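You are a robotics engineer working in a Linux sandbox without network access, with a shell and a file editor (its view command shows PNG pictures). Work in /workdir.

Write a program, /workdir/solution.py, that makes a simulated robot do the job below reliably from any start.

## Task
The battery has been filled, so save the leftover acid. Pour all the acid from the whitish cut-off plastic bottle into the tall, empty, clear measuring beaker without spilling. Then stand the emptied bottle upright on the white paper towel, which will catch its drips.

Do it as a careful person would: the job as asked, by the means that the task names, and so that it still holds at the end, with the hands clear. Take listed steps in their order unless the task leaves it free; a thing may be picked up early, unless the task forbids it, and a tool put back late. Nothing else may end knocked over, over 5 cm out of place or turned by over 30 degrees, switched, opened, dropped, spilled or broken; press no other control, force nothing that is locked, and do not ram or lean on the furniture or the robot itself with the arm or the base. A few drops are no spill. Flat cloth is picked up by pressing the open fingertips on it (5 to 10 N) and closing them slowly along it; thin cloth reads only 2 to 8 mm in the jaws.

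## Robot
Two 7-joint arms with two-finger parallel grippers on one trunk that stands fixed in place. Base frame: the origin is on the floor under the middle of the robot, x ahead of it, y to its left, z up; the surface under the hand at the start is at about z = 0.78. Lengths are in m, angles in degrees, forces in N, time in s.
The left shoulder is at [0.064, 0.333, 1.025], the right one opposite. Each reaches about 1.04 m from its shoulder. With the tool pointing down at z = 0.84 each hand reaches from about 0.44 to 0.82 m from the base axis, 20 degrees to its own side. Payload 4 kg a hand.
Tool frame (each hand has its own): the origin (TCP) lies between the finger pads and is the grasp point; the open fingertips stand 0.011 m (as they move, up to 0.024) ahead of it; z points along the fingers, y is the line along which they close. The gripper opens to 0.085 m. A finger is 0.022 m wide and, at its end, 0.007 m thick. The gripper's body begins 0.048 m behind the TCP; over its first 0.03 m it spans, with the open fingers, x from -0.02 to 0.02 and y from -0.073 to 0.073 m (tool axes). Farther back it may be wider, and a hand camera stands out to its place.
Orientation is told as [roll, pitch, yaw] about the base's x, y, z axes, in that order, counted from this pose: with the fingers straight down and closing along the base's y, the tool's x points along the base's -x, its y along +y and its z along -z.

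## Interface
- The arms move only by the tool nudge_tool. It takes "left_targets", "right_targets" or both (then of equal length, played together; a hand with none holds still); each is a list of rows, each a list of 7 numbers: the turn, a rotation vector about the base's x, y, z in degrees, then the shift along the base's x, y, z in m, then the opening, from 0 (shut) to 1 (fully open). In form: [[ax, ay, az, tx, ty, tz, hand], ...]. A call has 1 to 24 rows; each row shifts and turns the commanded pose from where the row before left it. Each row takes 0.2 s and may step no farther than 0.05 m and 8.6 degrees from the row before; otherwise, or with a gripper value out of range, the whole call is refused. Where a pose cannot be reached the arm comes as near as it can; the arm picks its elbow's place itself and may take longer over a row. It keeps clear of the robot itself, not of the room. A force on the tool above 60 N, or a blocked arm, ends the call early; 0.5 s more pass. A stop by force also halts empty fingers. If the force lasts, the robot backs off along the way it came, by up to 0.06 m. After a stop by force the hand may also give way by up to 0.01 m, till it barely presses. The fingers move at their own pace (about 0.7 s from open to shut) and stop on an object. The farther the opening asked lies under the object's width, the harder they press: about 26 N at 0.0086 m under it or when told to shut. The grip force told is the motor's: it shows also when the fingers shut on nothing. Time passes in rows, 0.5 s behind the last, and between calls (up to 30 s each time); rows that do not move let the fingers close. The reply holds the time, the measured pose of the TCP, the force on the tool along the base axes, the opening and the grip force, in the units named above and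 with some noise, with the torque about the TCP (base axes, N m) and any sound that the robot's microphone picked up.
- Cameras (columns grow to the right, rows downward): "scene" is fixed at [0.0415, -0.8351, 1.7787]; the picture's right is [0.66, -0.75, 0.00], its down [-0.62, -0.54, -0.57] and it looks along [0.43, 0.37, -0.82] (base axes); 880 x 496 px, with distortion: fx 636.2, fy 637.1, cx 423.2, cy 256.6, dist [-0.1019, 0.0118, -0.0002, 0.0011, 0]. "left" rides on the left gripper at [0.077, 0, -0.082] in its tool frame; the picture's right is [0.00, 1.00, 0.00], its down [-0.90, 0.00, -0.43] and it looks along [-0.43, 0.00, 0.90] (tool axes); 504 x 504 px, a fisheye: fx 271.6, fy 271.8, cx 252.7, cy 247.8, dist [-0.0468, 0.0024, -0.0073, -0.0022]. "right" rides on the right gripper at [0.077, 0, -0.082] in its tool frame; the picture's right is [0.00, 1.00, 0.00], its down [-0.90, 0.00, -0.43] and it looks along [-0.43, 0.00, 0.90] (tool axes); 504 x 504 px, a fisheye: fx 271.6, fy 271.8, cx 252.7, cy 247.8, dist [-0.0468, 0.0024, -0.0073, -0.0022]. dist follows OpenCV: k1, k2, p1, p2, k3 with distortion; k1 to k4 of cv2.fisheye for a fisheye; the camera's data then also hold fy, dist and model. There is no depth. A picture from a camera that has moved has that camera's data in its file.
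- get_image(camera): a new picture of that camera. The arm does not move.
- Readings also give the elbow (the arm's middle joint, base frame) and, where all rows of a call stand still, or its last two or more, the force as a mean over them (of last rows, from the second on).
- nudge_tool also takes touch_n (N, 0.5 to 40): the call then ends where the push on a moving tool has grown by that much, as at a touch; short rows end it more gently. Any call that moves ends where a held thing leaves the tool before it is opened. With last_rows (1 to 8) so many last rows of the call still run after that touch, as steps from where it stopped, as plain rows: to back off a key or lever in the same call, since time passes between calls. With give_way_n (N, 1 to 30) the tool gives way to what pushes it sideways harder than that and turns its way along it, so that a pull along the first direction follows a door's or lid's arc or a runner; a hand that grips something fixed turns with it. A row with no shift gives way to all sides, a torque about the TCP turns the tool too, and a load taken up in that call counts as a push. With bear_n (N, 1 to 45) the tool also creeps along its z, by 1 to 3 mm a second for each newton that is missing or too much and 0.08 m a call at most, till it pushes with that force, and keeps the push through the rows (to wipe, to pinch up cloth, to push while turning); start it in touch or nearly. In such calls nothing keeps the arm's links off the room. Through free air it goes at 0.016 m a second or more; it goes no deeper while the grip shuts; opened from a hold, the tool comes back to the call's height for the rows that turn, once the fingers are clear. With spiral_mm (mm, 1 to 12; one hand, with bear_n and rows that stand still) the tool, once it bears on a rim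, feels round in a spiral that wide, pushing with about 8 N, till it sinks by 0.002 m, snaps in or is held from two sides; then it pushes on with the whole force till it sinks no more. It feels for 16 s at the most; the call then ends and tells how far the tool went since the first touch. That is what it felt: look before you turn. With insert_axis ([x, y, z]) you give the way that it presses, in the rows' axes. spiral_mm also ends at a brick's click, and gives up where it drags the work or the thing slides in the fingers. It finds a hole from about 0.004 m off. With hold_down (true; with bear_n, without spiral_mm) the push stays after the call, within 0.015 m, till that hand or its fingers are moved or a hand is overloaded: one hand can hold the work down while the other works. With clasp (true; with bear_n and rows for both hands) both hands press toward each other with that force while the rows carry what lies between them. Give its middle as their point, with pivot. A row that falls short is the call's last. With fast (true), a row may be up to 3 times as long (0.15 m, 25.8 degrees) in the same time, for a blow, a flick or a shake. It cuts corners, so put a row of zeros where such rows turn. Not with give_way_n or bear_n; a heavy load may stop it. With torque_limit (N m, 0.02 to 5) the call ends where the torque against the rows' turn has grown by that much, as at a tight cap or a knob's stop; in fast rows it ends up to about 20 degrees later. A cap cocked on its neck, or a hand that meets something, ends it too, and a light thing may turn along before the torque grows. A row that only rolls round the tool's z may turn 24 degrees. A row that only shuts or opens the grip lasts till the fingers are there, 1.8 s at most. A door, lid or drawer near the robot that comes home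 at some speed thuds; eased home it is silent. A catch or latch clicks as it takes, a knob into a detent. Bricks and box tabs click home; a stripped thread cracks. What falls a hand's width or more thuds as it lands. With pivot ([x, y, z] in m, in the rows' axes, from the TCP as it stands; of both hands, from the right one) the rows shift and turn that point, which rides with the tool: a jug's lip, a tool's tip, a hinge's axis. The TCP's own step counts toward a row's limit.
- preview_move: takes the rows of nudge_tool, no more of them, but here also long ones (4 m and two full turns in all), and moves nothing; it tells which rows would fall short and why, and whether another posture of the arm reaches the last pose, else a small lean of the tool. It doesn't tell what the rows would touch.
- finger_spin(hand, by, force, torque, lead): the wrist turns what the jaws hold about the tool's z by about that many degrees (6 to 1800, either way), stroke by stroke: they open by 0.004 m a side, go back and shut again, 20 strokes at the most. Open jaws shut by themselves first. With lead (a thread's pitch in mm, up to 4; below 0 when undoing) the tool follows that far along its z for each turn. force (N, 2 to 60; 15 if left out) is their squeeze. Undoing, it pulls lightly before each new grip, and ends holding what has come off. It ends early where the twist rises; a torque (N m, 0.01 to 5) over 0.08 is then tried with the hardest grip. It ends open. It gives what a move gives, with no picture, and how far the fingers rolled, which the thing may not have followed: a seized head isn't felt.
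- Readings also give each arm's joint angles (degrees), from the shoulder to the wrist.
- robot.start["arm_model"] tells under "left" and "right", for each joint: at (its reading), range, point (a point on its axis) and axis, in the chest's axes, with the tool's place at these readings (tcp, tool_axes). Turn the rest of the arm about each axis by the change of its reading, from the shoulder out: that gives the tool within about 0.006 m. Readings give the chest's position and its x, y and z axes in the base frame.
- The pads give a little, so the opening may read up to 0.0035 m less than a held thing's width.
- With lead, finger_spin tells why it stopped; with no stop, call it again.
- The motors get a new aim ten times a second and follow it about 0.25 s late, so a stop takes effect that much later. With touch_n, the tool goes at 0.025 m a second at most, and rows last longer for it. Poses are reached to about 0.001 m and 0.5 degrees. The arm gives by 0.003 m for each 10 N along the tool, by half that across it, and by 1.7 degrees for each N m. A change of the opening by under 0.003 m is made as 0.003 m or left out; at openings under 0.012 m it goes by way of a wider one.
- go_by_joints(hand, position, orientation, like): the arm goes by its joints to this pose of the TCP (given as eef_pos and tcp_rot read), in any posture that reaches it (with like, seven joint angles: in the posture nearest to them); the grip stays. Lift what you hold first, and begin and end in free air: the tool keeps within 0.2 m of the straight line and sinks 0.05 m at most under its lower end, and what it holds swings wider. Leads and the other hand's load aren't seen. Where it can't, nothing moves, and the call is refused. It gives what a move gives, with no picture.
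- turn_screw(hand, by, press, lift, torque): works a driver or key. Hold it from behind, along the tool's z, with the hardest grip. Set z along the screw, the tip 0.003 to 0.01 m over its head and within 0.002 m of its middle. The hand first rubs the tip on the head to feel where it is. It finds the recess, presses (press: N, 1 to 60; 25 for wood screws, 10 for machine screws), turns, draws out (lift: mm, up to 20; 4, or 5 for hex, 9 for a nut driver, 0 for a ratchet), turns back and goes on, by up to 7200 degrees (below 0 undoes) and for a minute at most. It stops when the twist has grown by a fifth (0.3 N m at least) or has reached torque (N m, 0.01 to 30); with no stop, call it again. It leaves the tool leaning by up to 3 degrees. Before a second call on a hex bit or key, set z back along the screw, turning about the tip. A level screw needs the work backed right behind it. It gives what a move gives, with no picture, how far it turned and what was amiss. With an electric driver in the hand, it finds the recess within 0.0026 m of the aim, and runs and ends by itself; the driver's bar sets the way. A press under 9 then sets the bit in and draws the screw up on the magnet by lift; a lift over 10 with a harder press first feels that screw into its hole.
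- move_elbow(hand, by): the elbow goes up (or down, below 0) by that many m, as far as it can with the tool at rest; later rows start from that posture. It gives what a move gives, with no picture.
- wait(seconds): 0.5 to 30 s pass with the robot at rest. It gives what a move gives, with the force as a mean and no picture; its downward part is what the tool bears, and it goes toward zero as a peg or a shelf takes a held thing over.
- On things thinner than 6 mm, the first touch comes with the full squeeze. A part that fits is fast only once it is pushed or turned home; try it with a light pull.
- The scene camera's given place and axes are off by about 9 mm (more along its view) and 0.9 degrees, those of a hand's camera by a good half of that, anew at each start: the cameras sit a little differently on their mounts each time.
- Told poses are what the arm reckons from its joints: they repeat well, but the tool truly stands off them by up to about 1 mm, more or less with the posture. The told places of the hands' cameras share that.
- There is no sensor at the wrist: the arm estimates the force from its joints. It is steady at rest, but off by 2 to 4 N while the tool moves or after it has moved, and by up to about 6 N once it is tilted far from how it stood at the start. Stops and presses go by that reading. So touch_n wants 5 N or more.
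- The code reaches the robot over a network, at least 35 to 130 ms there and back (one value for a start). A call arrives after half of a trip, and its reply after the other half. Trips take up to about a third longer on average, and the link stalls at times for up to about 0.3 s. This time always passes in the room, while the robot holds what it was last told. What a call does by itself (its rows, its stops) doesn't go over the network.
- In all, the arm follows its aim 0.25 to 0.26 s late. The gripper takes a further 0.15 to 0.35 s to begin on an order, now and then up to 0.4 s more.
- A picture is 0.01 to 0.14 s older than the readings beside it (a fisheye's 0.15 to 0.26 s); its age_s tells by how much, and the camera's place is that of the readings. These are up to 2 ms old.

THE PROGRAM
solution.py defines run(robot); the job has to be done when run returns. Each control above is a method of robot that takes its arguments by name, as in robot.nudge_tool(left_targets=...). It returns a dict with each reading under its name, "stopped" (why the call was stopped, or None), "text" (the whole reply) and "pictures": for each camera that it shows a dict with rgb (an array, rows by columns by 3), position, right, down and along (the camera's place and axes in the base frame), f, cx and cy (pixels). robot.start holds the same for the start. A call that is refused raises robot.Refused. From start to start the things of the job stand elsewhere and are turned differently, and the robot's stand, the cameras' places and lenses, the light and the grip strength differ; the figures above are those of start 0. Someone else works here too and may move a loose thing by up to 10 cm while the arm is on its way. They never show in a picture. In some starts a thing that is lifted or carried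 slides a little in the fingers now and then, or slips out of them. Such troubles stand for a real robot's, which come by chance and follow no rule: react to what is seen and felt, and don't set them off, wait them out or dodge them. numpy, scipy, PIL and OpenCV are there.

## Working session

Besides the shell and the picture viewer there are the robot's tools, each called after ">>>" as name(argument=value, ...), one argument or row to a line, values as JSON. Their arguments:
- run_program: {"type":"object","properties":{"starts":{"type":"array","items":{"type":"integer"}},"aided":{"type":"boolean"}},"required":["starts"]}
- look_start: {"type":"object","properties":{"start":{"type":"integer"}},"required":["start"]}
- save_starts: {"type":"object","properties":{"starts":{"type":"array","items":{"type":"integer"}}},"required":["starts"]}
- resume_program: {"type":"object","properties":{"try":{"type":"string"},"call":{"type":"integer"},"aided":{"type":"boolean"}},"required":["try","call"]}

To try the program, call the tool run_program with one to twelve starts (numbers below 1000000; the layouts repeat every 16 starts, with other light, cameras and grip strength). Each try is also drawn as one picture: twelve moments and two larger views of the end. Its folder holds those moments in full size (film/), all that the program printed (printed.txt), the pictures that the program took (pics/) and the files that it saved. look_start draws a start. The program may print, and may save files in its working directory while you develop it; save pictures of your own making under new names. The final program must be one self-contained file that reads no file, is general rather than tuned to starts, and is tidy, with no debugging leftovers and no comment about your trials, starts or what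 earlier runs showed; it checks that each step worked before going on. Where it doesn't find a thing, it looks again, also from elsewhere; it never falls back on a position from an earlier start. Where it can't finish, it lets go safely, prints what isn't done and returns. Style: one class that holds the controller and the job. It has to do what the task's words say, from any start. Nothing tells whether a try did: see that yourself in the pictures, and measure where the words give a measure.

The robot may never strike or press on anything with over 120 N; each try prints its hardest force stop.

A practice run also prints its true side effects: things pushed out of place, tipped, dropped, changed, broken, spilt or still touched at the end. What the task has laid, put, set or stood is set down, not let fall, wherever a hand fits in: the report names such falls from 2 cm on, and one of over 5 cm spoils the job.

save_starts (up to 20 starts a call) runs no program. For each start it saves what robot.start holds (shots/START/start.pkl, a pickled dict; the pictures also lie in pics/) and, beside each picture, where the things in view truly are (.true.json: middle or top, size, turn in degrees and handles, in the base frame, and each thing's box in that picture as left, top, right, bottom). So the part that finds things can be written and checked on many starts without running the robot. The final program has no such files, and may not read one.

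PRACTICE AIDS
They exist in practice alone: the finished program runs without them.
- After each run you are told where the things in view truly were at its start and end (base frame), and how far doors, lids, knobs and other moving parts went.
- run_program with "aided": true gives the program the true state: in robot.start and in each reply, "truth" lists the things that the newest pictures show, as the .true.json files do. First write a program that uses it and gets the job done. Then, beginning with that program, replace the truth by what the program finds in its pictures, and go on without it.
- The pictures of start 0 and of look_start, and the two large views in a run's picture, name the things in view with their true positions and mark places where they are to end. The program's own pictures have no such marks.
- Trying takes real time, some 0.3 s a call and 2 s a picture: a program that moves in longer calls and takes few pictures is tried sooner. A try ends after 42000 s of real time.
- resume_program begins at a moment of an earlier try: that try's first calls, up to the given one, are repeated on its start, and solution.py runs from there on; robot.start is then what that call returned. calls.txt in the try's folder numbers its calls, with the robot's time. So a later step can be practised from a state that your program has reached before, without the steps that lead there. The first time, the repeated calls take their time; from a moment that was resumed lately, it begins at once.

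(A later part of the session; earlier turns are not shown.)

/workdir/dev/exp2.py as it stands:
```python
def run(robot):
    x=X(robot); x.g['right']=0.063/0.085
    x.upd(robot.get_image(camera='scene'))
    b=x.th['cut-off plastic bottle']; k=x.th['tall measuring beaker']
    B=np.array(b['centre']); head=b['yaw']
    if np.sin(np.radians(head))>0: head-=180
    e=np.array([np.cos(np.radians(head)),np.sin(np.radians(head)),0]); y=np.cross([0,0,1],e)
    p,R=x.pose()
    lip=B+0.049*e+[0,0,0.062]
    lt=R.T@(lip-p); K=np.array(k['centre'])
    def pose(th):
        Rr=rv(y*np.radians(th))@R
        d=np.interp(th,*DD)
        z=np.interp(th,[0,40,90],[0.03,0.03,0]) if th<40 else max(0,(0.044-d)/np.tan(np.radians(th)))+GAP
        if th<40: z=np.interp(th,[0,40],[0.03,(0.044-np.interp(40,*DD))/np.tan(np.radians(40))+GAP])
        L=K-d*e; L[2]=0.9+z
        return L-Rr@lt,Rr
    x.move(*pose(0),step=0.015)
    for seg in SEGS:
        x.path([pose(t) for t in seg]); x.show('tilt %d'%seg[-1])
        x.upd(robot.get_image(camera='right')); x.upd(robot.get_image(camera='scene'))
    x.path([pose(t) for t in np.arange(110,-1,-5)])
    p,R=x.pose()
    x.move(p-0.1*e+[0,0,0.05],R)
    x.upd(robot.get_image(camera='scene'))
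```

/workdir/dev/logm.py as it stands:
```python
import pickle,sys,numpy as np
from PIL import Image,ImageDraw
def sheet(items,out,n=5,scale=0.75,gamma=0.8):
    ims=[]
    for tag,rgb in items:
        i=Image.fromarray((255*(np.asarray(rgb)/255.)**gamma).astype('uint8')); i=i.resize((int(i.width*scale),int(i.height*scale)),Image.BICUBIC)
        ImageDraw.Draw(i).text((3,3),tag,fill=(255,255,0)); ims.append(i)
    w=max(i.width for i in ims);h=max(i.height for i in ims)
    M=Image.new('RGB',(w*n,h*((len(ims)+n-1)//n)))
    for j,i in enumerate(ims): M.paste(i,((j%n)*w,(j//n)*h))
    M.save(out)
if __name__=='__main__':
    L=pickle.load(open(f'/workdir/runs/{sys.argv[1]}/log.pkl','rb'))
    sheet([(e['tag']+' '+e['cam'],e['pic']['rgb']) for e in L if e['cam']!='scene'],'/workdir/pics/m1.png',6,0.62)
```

View /workdir/pics/m1.png

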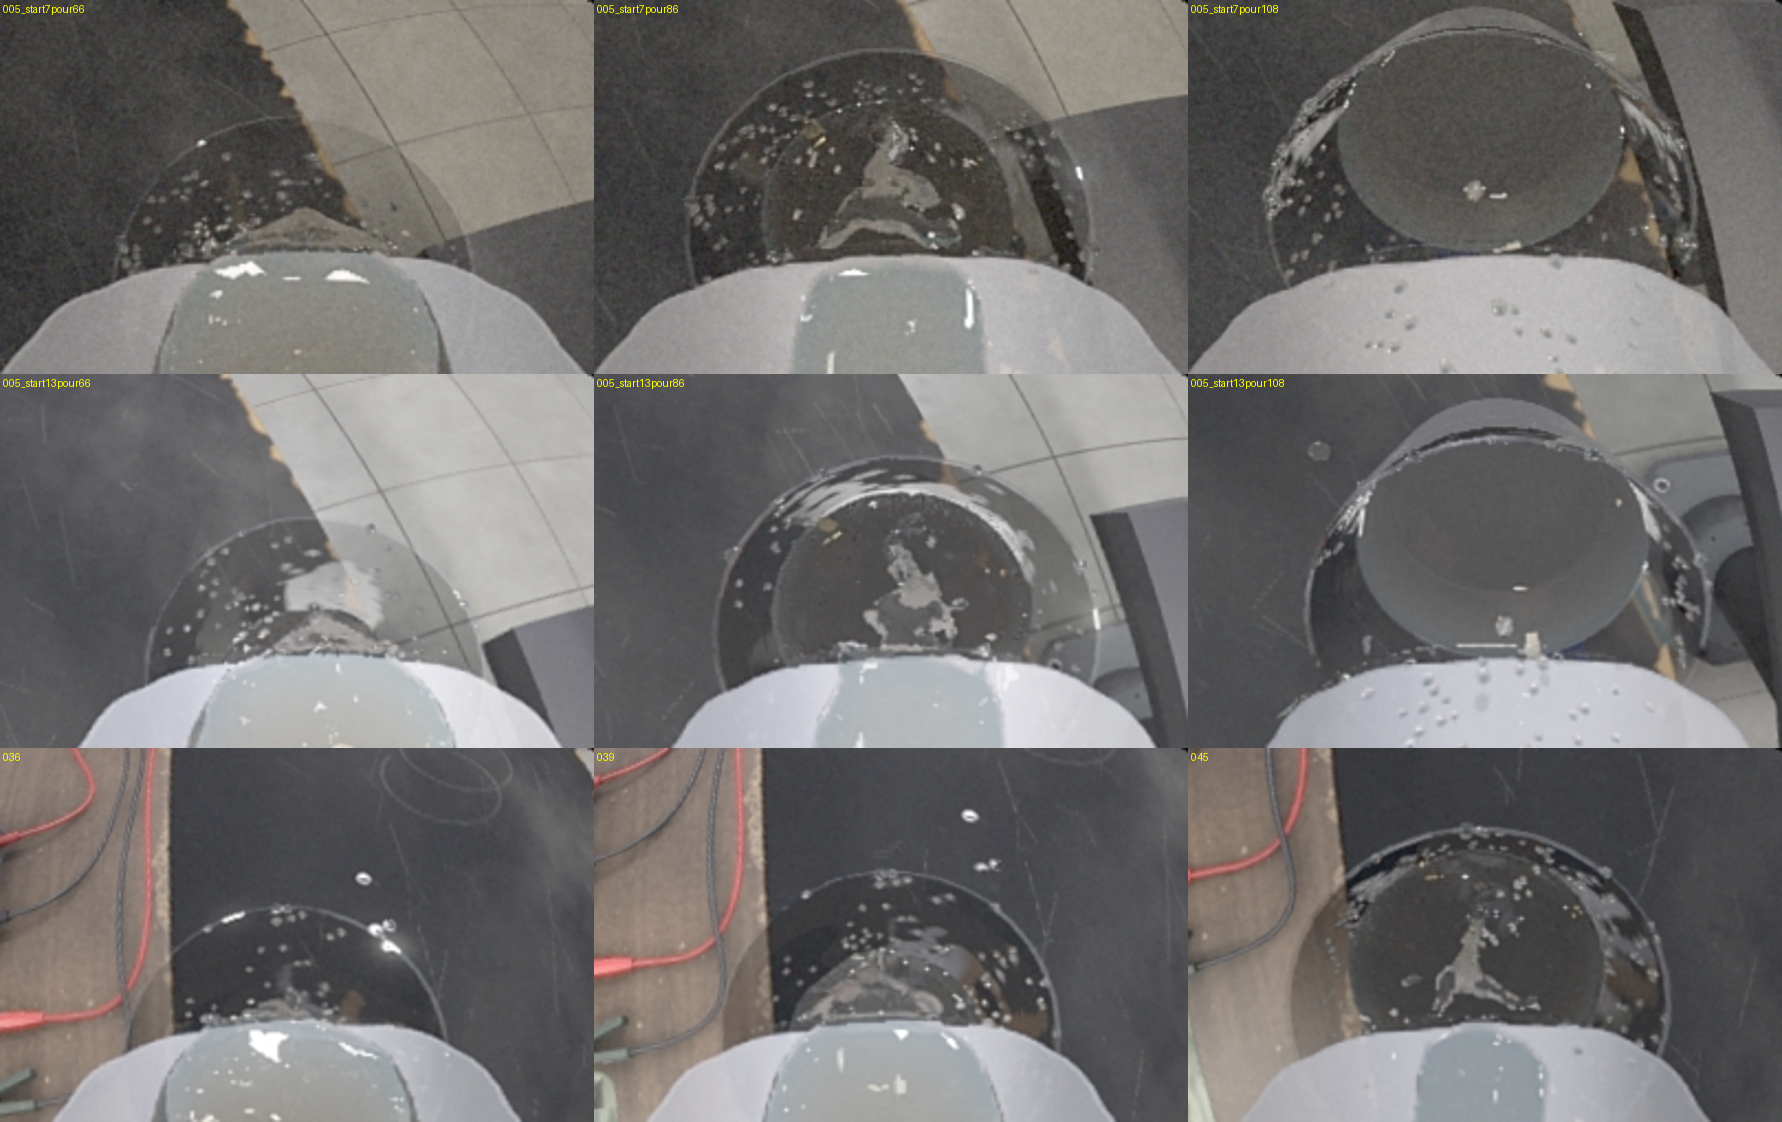

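View /workdir/pics/m2.png

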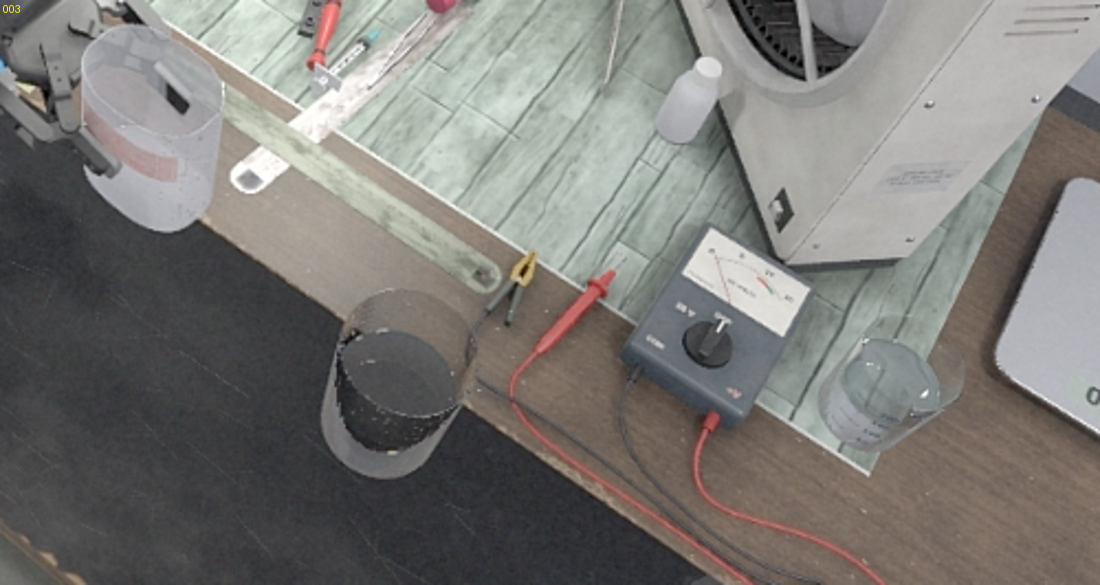

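```bash
cd /workdir/dev; cat expbase.py > ../solution.py; echo "DD=([0,40,55,125],[0.075,0.04,0.033,0.033]);GAP=0.012;SEGS=[np.r_[np.arange(2,41,2),np.arange(41,115,1)]]" >> ../solution.py; sed 's/0.063\/0.085/0.0/' exp2.py >> ../solution.py
```

```text
(no output)
```

>>> resume_program(
  try="002_start3",
  call=23,
  aided=true,
)

```text
start 3: the program ran to its end; ended at 69 s after 11 calls; force stops 0; side effects: acid jug is still touched; picture: runs/006_start3/film.png
truly, at the start (base frame, m): cut-off plastic bottle middle [0.486, -0.399, 0.843], turned 86.0 degrees; tall measuring beaker middle [0.467, -0.655, 0.84], turned -180.0 degrees; white paper towel middle [0.38, -0.13, 0.781], its own corners [[0.318, -0.065, 0.783], [0.318, -0.195, 0.784], [0.442, -0.195, 0.78], [0.442, -0.066, 0.782]], 100% lying open; tarnished steel ruler middle [0.618, -0.5, 0.781], turned -91.0 degrees; white business card middle [0.568, -0.193, 0.78], turned 0.0 degrees; blue and yellow business card middle [0.568, -0.249, 0.78], turned 0.0 degrees
truly, at the end (base frame, m): cut-off plastic bottle middle [0.482, -0.432, 0.919], turned 86.0 degrees; tall measuring beaker middle [0.467, -0.655, 0.84], turned -180.0 degrees; white paper towel middle [0.38, -0.13, 0.781], its own corners [[0.318, -0.065, 0.783], [0.318, -0.195, 0.784], [0.442, -0.195, 0.78], [0.442, -0.066, 0.782]], 100% lying open; tarnished steel ruler middle [0.618, -0.5, 0.781], turned -91.0 degrees; blue and yellow business card middle [0.568, -0.249, 0.78], turned 0.0 degrees; wide syringe plunger middle [0.7, -0.459, 0.788], slid to -0.0 (shut 0.0, open 0.042); bright steel ruler middle [0.698, -0.481, 0.78], turned 172.0 degrees; wide syringe middle [0.733, -0.461, 0.787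], turned -4.0 degrees; white business card middle [0.568, -0.193, 0.78], turned 0.0 degrees; red precision screwdriver middle [0.753, -0.42, 0.787], turned -158.0 degrees; chrome tweezers middle [0.753, -0.487, 0.785], turned 0.0 degrees; tweezers arm middle [0.758, -0.493, 0.785], turned to -0.0 degrees (shut 0.0, open 5.0); voltmeter clip middle [0.622, -0.67, 0.785], turned 5.0 degrees; voltmeter clip jaw middle [0.621, -0.68, 0.785], turned to -0.0 degrees (shut 0.0, open 27.0); rubber cell cap middle [0.767, -0.335, 0.784], turned -90.0 degrees; thin syringe middle [0.773, -0.369, 0.784], turned -164.0 degrees
truly, parts that move: wide syringe plunger slides from 0 (shut) to 42 (open) mm: -0 at the start, -0 to -0 on the way, -0 at the end; tweezers arm turns from 0 (shut) to 5 (open) degrees: -0 at the start, -0 to -0 on the way, -0 at the end; voltmeter clip jaw turns from 0 (shut) to 27 (open) degrees: -0 at the start, -0 to -0 on the way, -0 at the end; voltmeter dial turns from 0 (shut) to 55 (open) degrees: 0 at the start, 0 to 0 on the way, 0 at the end
tilt 114 62.3 [0.4729, -0.5911, 0.9931] [0.0, -39.4, 85.9] F [0.8, 0.1, -0.8] T [0.12, 0.18, 0.05] w 0.0672 33.1 q [-72.5, 61.9, -70.0, 57.8, -162.3, -99.7, 102.3]
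```

```bash
cd /workdir/dev; python3 -c "
from logm import *
import glob
a=np.array(Image.open(sorted(glob.glob('../runs/006_start3/pics/*_scene.png'))[-1]).convert('RGB'))
sheet([('006',a[230:,280:780])],'../pics/m2.png',1,2,0.6)
"
```

```text
(no output)
```

View /workdir/pics/m2.png

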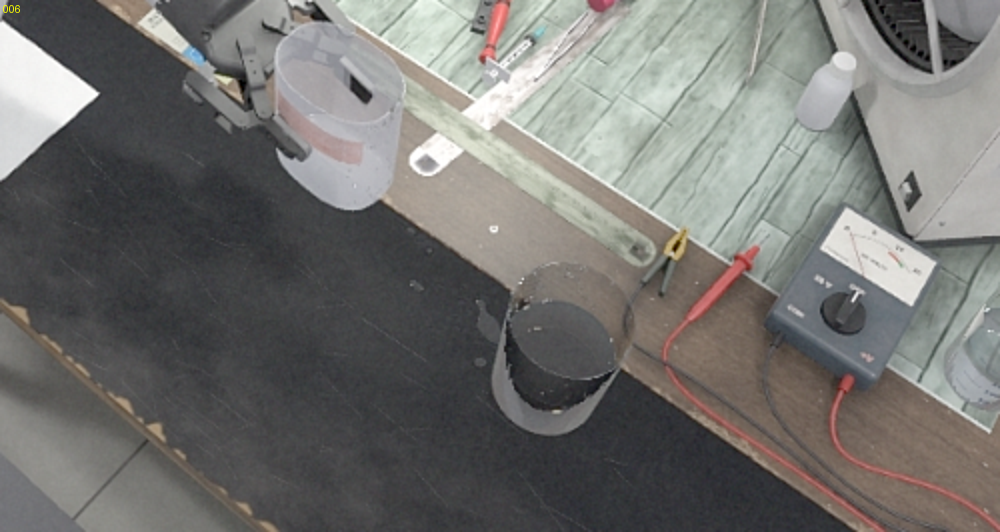

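```bash
cd /workdir; ls; ls dev runs; cat dev/collect.py
```

```text
crops.py
dev
pics
runs
shots
show_truth.py
solution.py
start0
dev:
a1.py
a2.py
a3.py
collect.py
exp2.py
expbase.py
kin.py
logm.py
mont.py

runs:
002_start3
003_start3
004_start0
004_start1
004_start13
004_start7
005_start13
005_start7
006_start3
import numpy as np, pickle
from scipy.spatial.transform import Rotation
np.set_printoptions(precision=4,suppress=True,linewidth=170)
UP=np.array([0,0,1.]); DOWN_POSE=np.diag([-1.,1,-1])
def turn(v): return Rotation.from_rotvec(v).as_matrix()
def turn_between(A,B): return Rotation.from_matrix(B@A.T).as_rotvec()
def level(h): return np.array([np.cos(np.radians(h)),np.sin(np.radians(h)),0])
def leaning(h,t=0): return Rotation.from_euler('yz',[t,h],degrees=True).as_matrix()
def aimed(h,dip): return leaning(h,dip)@np.array([[0,0,1.],[0,-1,0],[1,0,0]])
class Trouble(Exception): pass
LIP=np.array([0.049,0,0.125])
class Job:
    def __init__(s,robot):
        s.robot=robot; s.state=robot.start; s.grip={'left':1.,'right':1.}; s.table=0.78
        m=robot.start['arm_model']['right']; C=np.array(robot.start['chest axes']).T; c=np.array(robot.start['chest position'])
        s.at=np.radians(m['at']); s.lim=np.radians(m['range']); s.P=np.array(m['point'])@C.T+c; s.A=np.array(m['axis'])@C.T
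        s.A/=np.linalg.norm(s.A,axis=1)[:,None]; s.tcp=C@np.array(m['tcp'])+c; s.R=C@np.array(m['tool_axes']).T
        s.log=[]; s.th={}; s.note('start',robot.start)
    def note(s,tag,r):
        for t in r.get('truth') or []:
            o=s.th.get(t['name'])
            if o and np.linalg.norm(np.subtract(o['centre'],t['centre']))>0.004 and not ('bottle' in t['name'] and s.grip['right']<1): print('MOVED',tag,s.state['time_s'],t['name'],o['centre'],t['centre'],o.get('yaw'),t.get('yaw'))
            s.th[t['name']]=t
        for c,p in (r.get('pictures') or {}).items():
            s.log.append(dict(tag=tag,cam=c,pic=p,truth=dict(s.th),seen=[t['name'] for t in r.get('truth') or []],state={k:v for k,v in s.state.items() if k not in('pictures','truth')}))
    def look(s,tag,cam='right'):
        s.note(tag,s.robot.get_image(camera=cam))
        r=s.state
        print(tag,r['time_s'],r['right_eef_pos'],'w',r['right_grip_width'],r['right_finger_force'],'q',np.round(r['right_joint angles']),'elb',r['right_elbow'][2])
    def thing(s,n):
        t=[t for k,t in s.th.items() if n in k][0]; return np.r_[t['centre'][:2],s.table],t.get('yaw')
    def pose(s,h='right'):
        return np.array(s.state[h+'_eef_pos']),Rotation.from_euler('xyz',s.state[h+'_tcp_rot'],degrees=True).as_matrix()@DOWN_POSE
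    def rows(s,poses,h='right'):
        poses=[s.pose(h)]+list(poses)
        return [np.r_[np.degrees(turn_between(a[1],b[1])),b[0]-a[0],s.grip[h]].tolist() for a,b in zip(poses,poses[1:])]
    def send(s,poses,h='right',**kw):
        s.state=s.robot.nudge_tool(**{h+'_targets':s.rows(poses,h)},**kw)
        extra=[l for l in s.state['text'].split('\n') if not l.startswith(('time_s','left_','right_','chest','left joints allow','right joints allow'))]
        if extra or s.state['stopped']: print('  !!',s.state['time_s'],s.state['stopped'],extra)
    def glide(s,way,speed=0.15,rate=30,h='right'):
        way=[s.pose(h)]+list(way)
        w=[turn_between(a[1],b[1]) for a,b in zip(way,way[1:])]
        T=np.r_[0,np.cumsum([max(np.linalg.norm(b[0]-a[0])/speed,np.degrees(np.linalg.norm(v))/rate,1e-3) for a,b,v in zip(way,way[1:],w)])]
        def at(t):
            i=min(np.searchsorted(T,t,'right')-1,len(w)-1); f=(t-T[i])/(T[i+1]-T[i])
            return way[i][0]+f*(way[i+1][0]-way[i][0]),turn(f*w[i])@way[i][1]
        cuts=np.linspace(0,T[-1],int(np.ceil(T[-1]/4))+1)
        for t0,t1 in zip(cuts,cuts[1:]):
            n=int(np.ceil((t1-t0)/0.2))+2; k=np.arange(n); v=np.minimum(3,np.minimum(k+1,n-k))
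            ps=[at(t0+(t1-t0)*f) for f in np.cumsum(v)/v.sum()]
            s.send(ps+[ps[-1]]*int(t1==cuts[-1]),h)
        e=np.linalg.norm(s.pose(h)[0]-way[-1][0]); a=np.degrees(np.linalg.norm(turn_between(s.pose(h)[1],way[-1][1])))
        if e>0.003 or a>1.2: print('  SHORT',e,a)
    def fk(s,q):
        R=np.eye(3); t=np.zeros(3); P=[];A=[]
        for p,a,r in zip(s.P,s.A,turn(s.A*(q-s.at)[:,None])):
            P.append(R@p+t); A.append(R@a); t=R@(p-r@p)+t; R=R@r
        return R@s.tcp+t,R@s.R,np.array(P),np.array(A)
    def strain(s,way):
        q=np.radians(s.state['right_joint angles']); way=[s.pose()]+list(way); worst=9
        for a,b in zip(way,way[1:]):
            w=turn_between(a[1],b[1]); n=int(max(np.linalg.norm(b[0]-a[0])/0.04,np.linalg.norm(w)/0.12))+1
            for f in np.arange(1,n+1)/n:
                p,R=a[0]+f*(b[0]-a[0]),turn(f*w)@a[1]
                for _ in range(3):
                    pp,RR,P,A=s.fk(q); e=np.r_[p-pp,0.3*turn_between(RR,R)]
                    J=np.r_[np.cross(A,pp-P).T,0.3*A.T]; q=q+J.T@np.linalg.solve(J@J.T+1e-4*np.eye(6),e)
                if np.linalg.norm(e)>0.003: return -99
                worst=min(worst,(q-s.lim[:,0]).min(),(s.lim[:,1]-q).min())
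        return np.degrees(worst)
    def ok(s,way):
        r=s.robot.preview_move(right_targets=s.rows(way))
        if 'fall short' in r['text'] and 'row' in r['text']: print('   preview',r['text'][:200]); return False
        return True
    def best(s,cands,tag):
        sc=[(min(s.strain(w),20)-c,k,w) for k,w,c in cands]; sc.sort(key=lambda x:-x[0])
        print('  plan',tag,[(k,round(v)) for v,k,w in sc])
        for v,k,w in sc:
            if v>-30 and s.ok(w): return k
    def hold(s,foot,RB):
        R=RB@s.held[1].T; return foot-R@s.held[0],R
    def pour_pose(s,K,h,t,back,high=None):
        RB=leaning(h,t)
        if high is None: high=max(0,0.044/np.tan(np.radians(t)))+0.011
        return s.hold(K-back*level(h)+UP*(0.12+high)-RB@LIP,RB)
    def side_way(s,B,h):
        R=aimed(h,15); G=B-0.012*level(h)+0.062*UP
        return [(B-0.06*level(h)+0.2*UP,aimed(h,50)),(G-0.11*R[:,2],R),(G-0.065*level(h),R),(G,R)]
    def jaws(s,width,n=1):
        s.grip['right']=min(1,width/0.085); s.send([s.pose()]*n)
    def squeeze(s):
        s.jaws(0.074); s.jaws(0.069); s.jaws(0.063,3)
    def run(s):
        p,R=s.pose('left'); S=np.array([0.06,0.33,0]); b=np.arctan2(p[1]-S[1],p[0]-S[0])
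        s.glide([(np.array([0.5,0.36,1.27]),turn(UP*(0.07-b))@R)],speed=0.22,rate=38,h='left')
        R=aimed(-135,90)
        s.state=s.robot.go_by_joints(hand='right',position=[0.40,-0.36,1.12],orientation=Rotation.from_matrix(R@DOWN_POSE).as_euler('xyz',degrees=True).tolist(),like=[0,8,0,85,0,87,-135])
        s.send([s.pose()]); s.look('s1'); s.look('s1','scene'); s.look('s1','left')
        s.glide([(np.array([0.42,-0.58,1.10]),aimed(-80,90))],0.22,38); s.look('s2')
        s.glide([(np.array([0.38,-0.46,1.06]),aimed(-100,50))],0.22,38); s.look('s3')
        for attempt in range(5):
            B,yaw=s.thing('cut-off'); h=yaw%180-180
            if -115<=h<=-60 and B[0]-0.42*level(h)[0]<0.64 and s.best([(h,s.side_way(B,h),0)],'side') is not None:
                way=s.side_way(B,h); moved=False
                for i in range(3):
                    s.glide([way[i]],0.18,35); s.look('side%d'%i)
                    if np.linalg.norm(s.thing('cut-off')[0]-B)>0.003: moved=True; break
                if moved: s.glide([way[0]]); continue
                s.glide([way[3]],0.05); s.squeeze(); s.look('grasped'); break
            else:
                R=aimed(h,90)
                s.glide([(B+0.2*UP,R)],0.2,38); s.look('top0')
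                if np.linalg.norm(s.thing('cut-off')[0]-B)>0.003: continue
                s.glide([(B+0.15*UP,R)]); s.look('top1')
                if np.linalg.norm(s.thing('cut-off')[0]-B)>0.003: continue
                s.glide([(B+0.095*UP,R)],0.05); s.squeeze(); s.look('topgrasp')
                R2=aimed(-85,90)
                s.glide([(B+0.101*UP,R)],0.03); s.glide([(B+0.101*UP,R2)],0.05,25); s.look('turned'); print(s.th['cut-off plastic bottle'])
                s.glide([(B+0.095*UP,R2)],0.02); s.jaws(0.085); s.glide([(B+0.2*UP,R2)],0.08); s.look('top2')
        B,yaw=s.thing('cut-off'); h=yaw%180-180; p,R=s.pose()
        s.held=(R.T@(B-p),R.T@leaning(h))
        s.glide([s.hold(B+0.015*UP,leaning(h))],0.04); s.look('lifted'); print(s.th['cut-off plastic bottle'])
        s.look('lifted','scene')
        K,_=s.thing('tall meas')
        def pw(K,hp): return [s.pour_pose(K,hp,28,0.10,0.045),s.pour_pose(K,hp,36,0),s.pour_pose(K,hp,70,0),s.pour_pose(K,hp,110,0)]
        hp=s.best([(hp,pw(K,hp),0.05*abs(hp-h)+max(0,K[0]-0.4*level(hp)[0]-0.55)*200) for hp in range(-130,-65,8)],'pour')
        for i in range(3):
            s.glide([pw(K,hp)[0]],0.07,14); s.look('aim'); s.look('aim','scene')
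            K2,_=s.thing('tall meas')
            if np.linalg.norm(K2-K)<0.003: break
            K=K2
        s.glide([pw(K,hp)[1]],0.05,10); s.look('pour36')
        a=36
        for b in (46,66,86,108):
            s.send([s.pour_pose(K,hp,t,0) for t in np.linspace(a,b,int(b-a)+1)[1:]]); a=b; s.look('pour%d'%b); print('   ',s.th['cut-off plastic bottle'])
        s.state=s.robot.wait(seconds=3); s.look('drained'); s.look('drained','left')
        s.glide([s.pour_pose(K,hp,t,0) for t in (90,70,55,45,36)],0.1,25); s.glide([pw(K,hp)[0]],0.1,20); s.look('aim2')
        T,_=s.thing('towel')
        def tw(ht): return [s.hold(T+0.02*UP,leaning(ht)),s.hold(T-0.09*level(ht),leaning(ht))]
        ht=s.best([(ht,tw(ht),0) for ht in range(-100,-15,10)],'place')
        s.glide([s.hold(T+0.02*UP,leaning(ht))],0.12,25); s.look('hover'); s.look('hover','scene'); s.look('hover','left'); print('   ',s.th['cut-off plastic bottle'])
        s.send([s.hold(T+z*UP,leaning(ht)) for z in np.linspace(0.018,-0.006,13)],touch_n=6)
        s.jaws(0.085); p,R=s.pose(); print(p,s.state['right_contact_force'])
        s.glide([(p-0.08*level(ht),R)],0.06); s.look('back')
        s.glide([(T-0.06*level(ht)+0.22*UP,aimed(ht,60))],0.18,35); s.look('end0')
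        s.glide([(T+0.25*UP,aimed(ht,90))],0.18,35); s.look('end1')
        s.glide([(K+0.07*level(90)+0.26*UP,aimed(-100,80))],0.2,35); s.look('end2')
def run(robot):
    j=Job(robot)
    try: j.run()
    finally: pickle.dump(j.log,open('log.pkl','wb'))
```

```bash
cd /workdir; cat dev/logm.py; cat dev/kin.py; cat show_truth.py; ls runs/005_start7 runs/005_start7/pics | head -80
```

```text
import pickle,sys,numpy as np
from PIL import Image,ImageDraw
def sheet(items,out,n=5,scale=0.75,gamma=0.8):
    ims=[]
    for tag,rgb in items:
        i=Image.fromarray((255*(np.asarray(rgb)/255.)**gamma).astype('uint8')); i=i.resize((int(i.width*scale),int(i.height*scale)),Image.BICUBIC)
        ImageDraw.Draw(i).text((3,3),tag,fill=(255,255,0)); ims.append(i)
    w=max(i.width for i in ims);h=max(i.height for i in ims)
    M=Image.new('RGB',(w*n,h*((len(ims)+n-1)//n)))
    for j,i in enumerate(ims): M.paste(i,((j%n)*w,(j//n)*h))
    M.save(out)
if __name__=='__main__':
    L=pickle.load(open(f'/workdir/runs/{sys.argv[1]}/log.pkl','rb'))
    sheet([(e['tag']+' '+e['cam'],e['pic']['rgb']) for e in L if e['cam']!='scene'],'/workdir/pics/m1.png',6,0.62)
import numpy as np, pickle, json
from scipy.spatial.transform import Rotation as Rot
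R0=np.diag([-1.,1,-1])
def rv(v): return Rot.from_rotvec(v).as_matrix()
class Arm:
    def __init__(s,start,hand):
        m=start['arm_model'][hand]
        C=np.array(start['chest axes']).T; c=np.array(start['chest position'])
        s.at=np.radians(m['at']); s.lim=np.radians(m['range'])
        s.P=np.array(m['point'])@C.T+c; s.A=np.array(m['axis'])@C.T
        s.A/=np.linalg.norm(s.A,axis=1)[:,None]
        s.tcp=C@np.array(m['tcp'])+c; s.R=C@np.array(m['tool_axes']).T
    def fk(s,q):
        R=np.eye(3); t=np.zeros(3); P=[];A=[]
        for i in range(7):
            P.append(R@s.P[i]+t); A.append(R@s.A[i])
            a=s.A[i]; th=q[i]-s.at[i]
            K=np.array([[0,-a[2],a[1]],[a[2],0,-a[0]],[-a[1],a[0],0]])
            r=np.eye(3)+np.sin(th)*K+(1-np.cos(th))*K@K
            t=R@(s.P[i]-r@s.P[i])+t; R=R@r
        return R@s.tcp+t,R@s.R,np.array(P),np.array(A)
    def ik(s,p,R,q,it=60):
        q=q.copy()
        for k in range(it):
            pp,RR,P,A=s.fk(q)
            e=np.r_[p-pp,0.3*Rot.from_matrix(R@RR.T).as_rotvec()]
            if np.linalg.norm(e)<3e-4: return q,True
            J=np.r_[np.cross(A,pp-P).T,0.3*A.T]
            d=J.T@np.linalg.solve(J@J.T+1e-4*np.eye(6),e)
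            d*=min(1,0.4/np.abs(d).max())
            q=np.clip(q+d,s.lim[:,0],s.lim[:,1])
        return q,False
def side(head,dip):
    h,d=np.radians([head,dip])
    z=np.array([np.cos(h)*np.cos(d),np.sin(h)*np.cos(d),-np.sin(d)])
    x=np.array([np.cos(h)*np.sin(d),np.sin(h)*np.sin(d),np.cos(d)])
    return np.c_[x,np.cross(z,x),z]
def load(i):
    s=pickle.load(open(f'/workdir/shots/{i}/start.pkl','rb'))
    th={}
    for c in ['scene','left','right']:
        for t in json.load(open(f'/workdir/shots/{i}/pics/000_{c}.true.json'))['things']: th[t['name']]=t
    return s,th
import json,pickle,sys
for i in map(int,sys.argv[1:]):
    s=pickle.load(open(f'shots/{i}/start.pkl','rb'))
    th={}
    for c in ['scene','left','right']:
        for t in json.load(open(f'shots/{i}/pics/000_{c}.true.json'))['things']:
            th.setdefault(t['name'],dict(t,cams=[]))['cams'].append(c[0])
    print(i,'L',s['left_eef_pos'],s['left_tcp_rot'],'R',s['right_eef_pos'],s['right_tcp_rot'],'cam',s['pictures']['scene']['position'])
    for n,t in th.items():
        print('   ',n,t['centre'],t.get('size'),t.get('yaw'),t.get('foot_top_z'),t.get('corners',''),''.join(t['cams']))
runs/005_start7:
calls.txt
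film
film.png
log.pkl
pics
printed.txt
solution.py

runs/005_start7/pics:
000_left.json
000_left.png
000_right.json
000_right.png
000_scene.json
000_scene.png
005_right.json
005_right.png
006_scene.json
006_scene.png
007_left.json
007_left.png
009_right.json
009_right.png
012_right.json
012_right.png
014_right.json
014_right.png
017_right.json
017_right.png
023_right.json
023_right.png
027_right.json
027_right.png
032_right.json
032_right.png
035_right.json
035_right.png
038_right.json
038_right.png
040_right.json
040_right.png
046_right.json
046_right.png
048_right.json
048_right.png
049_scene.json
049_scene.png
052_right.json
052_right.png
053_scene.json
053_scene.png
055_right.json
055_right.png
058_right.json
058_right.png
060_right.json
060_right.png
063_right.json
063_right.png
066_right.json
066_right.png
068_right.json
068_right.png
069_left.json
069_left.png
073_right.json
073_right.png
077_right.json
077_right.png
078_scene.json
078_scene.png
079_left.json
079_left.png
084_right.json
084_right.png
086_right.json
086_right.png
088_right.json
088_right.png
```

```bash
cd /workdir; python3 show_truth.py 0 1 2 3 4 5 6 7 8 9 10 11 12 13 14 15 | grep -E "^[0-9]|cut-off|tall meas|towel" | cut -c1-170; python3 dev/logm.py 005_start7
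```

```text
0 L [0.3715, -0.0553, 1.1513] [0.0, 0.0, -0.1] R [0.3979, -0.4841, 1.1511] [0.0, 0.0, 0.0] cam [ 0.0415 -0.8351  1.7787]
    cut-off plastic bottle [0.315, -0.398, 0.843] [0.098, 0.072, 0.125] -115.0 [0.78, 0.905]  slr
    tall measuring beaker [0.448, -0.739, 0.84] [0.09, 0.088, 0.12] 118.0 [0.78, 0.9]  slr
    white paper towel [0.38, -0.13, 0.781] None None None [[0.442, -0.195, 0.78], [0.442, -0.066, 0.782], [0.318, -0.065, 0.783], [0.318, -0.195, 0.784]] slr
1 L [0.4596, -0.0185, 1.1513] [-0.1, -0.1, 0.0] R [0.2883, -0.3577, 1.2399] [0.2, 0.0, 0.2] cam [ 0.5814 -0.8974  1.5761]
    cut-off plastic bottle [0.441, -0.401, 0.843] [0.098, 0.072, 0.125] -80.0 [0.78, 0.905]  slr
    tall measuring beaker [0.405, -0.596, 0.84] [0.09, 0.088, 0.12] -117.0 [0.78, 0.9]  slr
    white paper towel [0.38, -0.08, 0.781] None None None [[0.442, -0.145, 0.78], [0.442, -0.016, 0.782], [0.318, -0.015, 0.783], [0.318, -0.145, 0.784]] slr
2 L [0.4596, -0.014, 1.151] [0.0, 0.0, 0.0] R [0.3525, -0.5094, 1.1789] [0.0, 0.0, 0.2] cam [ 0.9645 -0.366   1.5805]
    cut-off plastic bottle [0.416, -0.447, 0.843] [0.098, 0.072, 0.125] 25.0 [0.78, 0.905]  slr
    tall measuring beaker [0.336, -0.674, 0.84] [0.09, 0.088, 0.12] -48.0 [0.78, 0.9]  slr
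    white paper towel [0.38, -0.18, 0.781] None None None [[0.442, -0.245, 0.78], [0.442, -0.116, 0.782], [0.318, -0.115, 0.783], [0.318, -0.245, 0.784]] slr
3 L [0.3706, -0.0653, 1.1507] [0.1, 0.0, 0.0] R [0.4303, -0.4561, 1.1518] [-0.2, -0.1, 0.1] cam [ 0.044  -0.745   1.7249]
    cut-off plastic bottle [0.486, -0.399, 0.843] [0.098, 0.072, 0.125] 86.0 [0.78, 0.905]  slr
    tall measuring beaker [0.467, -0.655, 0.84] [0.09, 0.088, 0.12] -180.0 [0.78, 0.9]  slr
    white paper towel [0.38, -0.13, 0.781] None None None [[0.442, -0.195, 0.78], [0.442, -0.066, 0.782], [0.318, -0.065, 0.783], [0.318, -0.195, 0.784]] slr
4 L [0.4571, -0.0496, 1.1514] [0.0, 0.0, -0.1] R [0.454, -0.4695, 1.1512] [0.0, -0.1, -0.1] cam [ 0.1142 -0.7324  1.6503]
    cut-off plastic bottle [0.299, -0.313, 0.843] [0.098, 0.072, 0.125] -78.0 [0.78, 0.905]  slr
    tall measuring beaker [0.467, -0.456, 0.84] [0.09, 0.088, 0.12] -143.0 [0.78, 0.9]  slr
    white paper towel [0.38, -0.13, 0.781] None None None [[0.442, -0.195, 0.78], [0.442, -0.066, 0.782], [0.318, -0.065, 0.783], [0.318, -0.195, 0.784]] slr
5 L [0.3756, -0.0251, 1.2211] [-0.1, 0.0, 0.0] R [0.355, -0.5489, 1.1509] [-0.1, 0.1, 0.1] cam [ 0.6074 -0.8487  1.6013]
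    cut-off plastic bottle [0.362, -0.454, 0.843] [0.098, 0.072, 0.125] 74.0 [0.78, 0.905]  slr
    tall measuring beaker [0.33, -0.628, 0.84] [0.09, 0.088, 0.12] -21.0 [0.78, 0.9]  slr
    white paper towel [0.38, -0.18, 0.781] None None None [[0.442, -0.245, 0.78], [0.442, -0.116, 0.782], [0.318, -0.115, 0.783], [0.318, -0.245, 0.784]] slr
6 L [0.37, -0.0693, 1.1513] [0.0, -0.1, 0.1] R [0.4067, -0.4772, 1.1517] [-0.1, -0.1, 0.1] cam [ 0.7497 -0.5627  1.6778]
    cut-off plastic bottle [0.35, -0.428, 0.843] [0.098, 0.072, 0.125] 102.0 [0.78, 0.905]  slr
    tall measuring beaker [0.395, -0.558, 0.84] [0.09, 0.088, 0.12] 59.0 [0.78, 0.9]  slr
    white paper towel [0.38, -0.13, 0.781] None None None [[0.442, -0.195, 0.78], [0.442, -0.066, 0.782], [0.318, -0.065, 0.783], [0.318, -0.195, 0.784]] slr
7 L [0.46, -0.0073, 1.1504] [0.0, 0.0, 0.0] R [0.4055, -0.473, 1.1754] [0.0, 0.0, 0.0] cam [ 0.7353 -0.1797  1.6619]
    cut-off plastic bottle [0.295, -0.271, 0.843] [0.098, 0.072, 0.125] 176.0 [0.78, 0.905]  slr
    tall measuring beaker [0.242, -0.451, 0.84] [0.09, 0.088, 0.12] 134.0 [0.78, 0.9]  slr
    white paper towel [0.33, -0.08, 0.781] None None None [[0.392, -0.145, 0.78], [0.392, -0.016, 0.782], [0.268, -0.015, 0.783], [0.268, -0.145, 0.784]] slr
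8 L [0.4598, -0.0058, 1.1509] [-0.1, 0.0, 0.0] R [0.2569, -0.382, 1.2309] [0.0, -0.2, -0.1] cam [ 0.6439 -0.8139  1.5766]
    cut-off plastic bottle [0.483, -0.317, 0.843] [0.098, 0.072, 0.125] 95.0 [0.78, 0.905]  slr
    tall measuring beaker [0.494, -0.518, 0.84] [0.09, 0.088, 0.12] -15.0 [0.78, 0.9]  slr
    white paper towel [0.43, -0.08, 0.781] None None None [[0.492, -0.145, 0.78], [0.492, -0.016, 0.782], [0.368, -0.015, 0.783], [0.368, -0.145, 0.784]] slr
9 L [0.4581, -0.0406, 1.1516] [-0.1, 0.0, 0.0] R [0.4198, -0.4439, 1.151] [-0.3, 0.2, 0.2] cam [ 0.8226 -0.7878  1.5869]
    cut-off plastic bottle [0.519, -0.337, 0.843] [0.098, 0.072, 0.125] 140.0 [0.78, 0.905]  slr
    tall measuring beaker [0.518, -0.596, 0.84] [0.09, 0.088, 0.12] 18.0 [0.78, 0.9]  slr
    white paper towel [0.43, -0.13, 0.781] None None None [[0.492, -0.195, 0.78], [0.492, -0.066, 0.782], [0.368, -0.065, 0.783], [0.368, -0.195, 0.784]] slr
10 L [0.4593, -0.0161, 1.1511] [0.0, 0.0, 0.0] R [0.3923, -0.4892, 1.1514] [-0.1, -0.1, 0.1] cam [ 0.8274 -0.3255  1.682 ]
    cut-off plastic bottle [0.395, -0.37, 0.843] [0.098, 0.072, 0.125] -24.0 [0.78, 0.905]  slr
    tall measuring beaker [0.377, -0.574, 0.84] [0.09, 0.088, 0.12] 156.0 [0.78, 0.9]  slr
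    white paper towel [0.38, -0.13, 0.781] None None None [[0.442, -0.195, 0.78], [0.442, -0.066, 0.782], [0.318, -0.065, 0.783], [0.318, -0.195, 0.784]] slr
11 L [0.3718, -0.057, 1.1515] [-0.1, 0.0, 0.0] R [0.4137, -0.4714, 1.1508] [0.0, 0.0, -0.1] cam [ 0.1642 -0.7692  1.6279]
    cut-off plastic bottle [0.333, -0.348, 0.843] [0.098, 0.072, 0.125] -178.0 [0.78, 0.905]  slr
    tall measuring beaker [0.373, -0.488, 0.84] [0.09, 0.088, 0.12] -175.0 [0.78, 0.9]  slr
    white paper towel [0.38, -0.18, 0.781] None None None [[0.442, -0.245, 0.78], [0.442, -0.116, 0.782], [0.318, -0.115, 0.783], [0.318, -0.245, 0.784]] slr
12 L [0.4584, -0.0374, 1.1508] [0.0, 0.0, -0.1] R [0.3571, -0.4097, 1.207] [0.0, 0.0, 0.0] cam [-0.2645 -1.0074  1.6179]
    cut-off plastic bottle [0.343, -0.316, 0.843] [0.098, 0.072, 0.125] 91.0 [0.78, 0.905]  slr
    tall measuring beaker [0.463, -0.433, 0.84] [0.09, 0.088, 0.12] 19.0 [0.78, 0.9]  slr
    white paper towel [0.38, -0.08, 0.781] None None None [[0.442, -0.145, 0.78], [0.442, -0.016, 0.782], [0.318, -0.015, 0.783], [0.318, -0.145, 0.784]] slr
13 L [0.3702, -0.0672, 1.1734] [0.0, 0.0, 0.0] R [0.3159, -0.3339, 1.2059] [0.0, 0.0, 0.0] cam [ 0.1083 -0.8013  1.542 ]
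    cut-off plastic bottle [0.411, -0.394, 0.843] [0.098, 0.072, 0.125] 82.0 [0.78, 0.905]  slr
    tall measuring beaker [0.288, -0.459, 0.84] [0.09, 0.088, 0.12] 172.0 [0.78, 0.9]  slr
    white paper towel [0.38, -0.18, 0.781] None None None [[0.442, -0.245, 0.78], [0.442, -0.116, 0.782], [0.318, -0.115, 0.783], [0.318, -0.245, 0.784]] slr
14 L [0.3719, -0.0556, 1.1511] [0.0, 0.0, 0.0] R [0.3294, -0.4324, 1.1963] [0.0, 0.1, -0.1] cam [ 0.7497 -0.5426  1.5715]
    cut-off plastic bottle [0.298, -0.277, 0.843] [0.098, 0.072, 0.125] 149.0 [0.78, 0.905]  slr
    tall measuring beaker [0.379, -0.44, 0.84] [0.09, 0.088, 0.12] -121.0 [0.78, 0.9]  slr
    white paper towel [0.38, -0.13, 0.781] None None None [[0.442, -0.195, 0.78], [0.442, -0.066, 0.782], [0.318, -0.065, 0.783], [0.318, -0.195, 0.784]] slr
15 L [0.3755, -0.0234, 1.2234] [0.0, 0.0, 0.0] R [0.3716, -0.3981, 1.1869] [0.0, -0.2, -0.2] cam [ 0.7824 -0.4491  1.6859]
    cut-off plastic bottle [0.309, -0.305, 0.843] [0.098, 0.072, 0.125] 23.0 [0.78, 0.905]  slr
    tall measuring beaker [0.375, -0.589, 0.84] [0.09, 0.088, 0.12] -178.0 [0.78, 0.9]  slr
    white paper towel [0.38, -0.13, 0.781] None None None [[0.442, -0.195, 0.78], [0.442, -0.066, 0.782], [0.318, -0.065, 0.783], [0.318, -0.195, 0.784]] slr
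```

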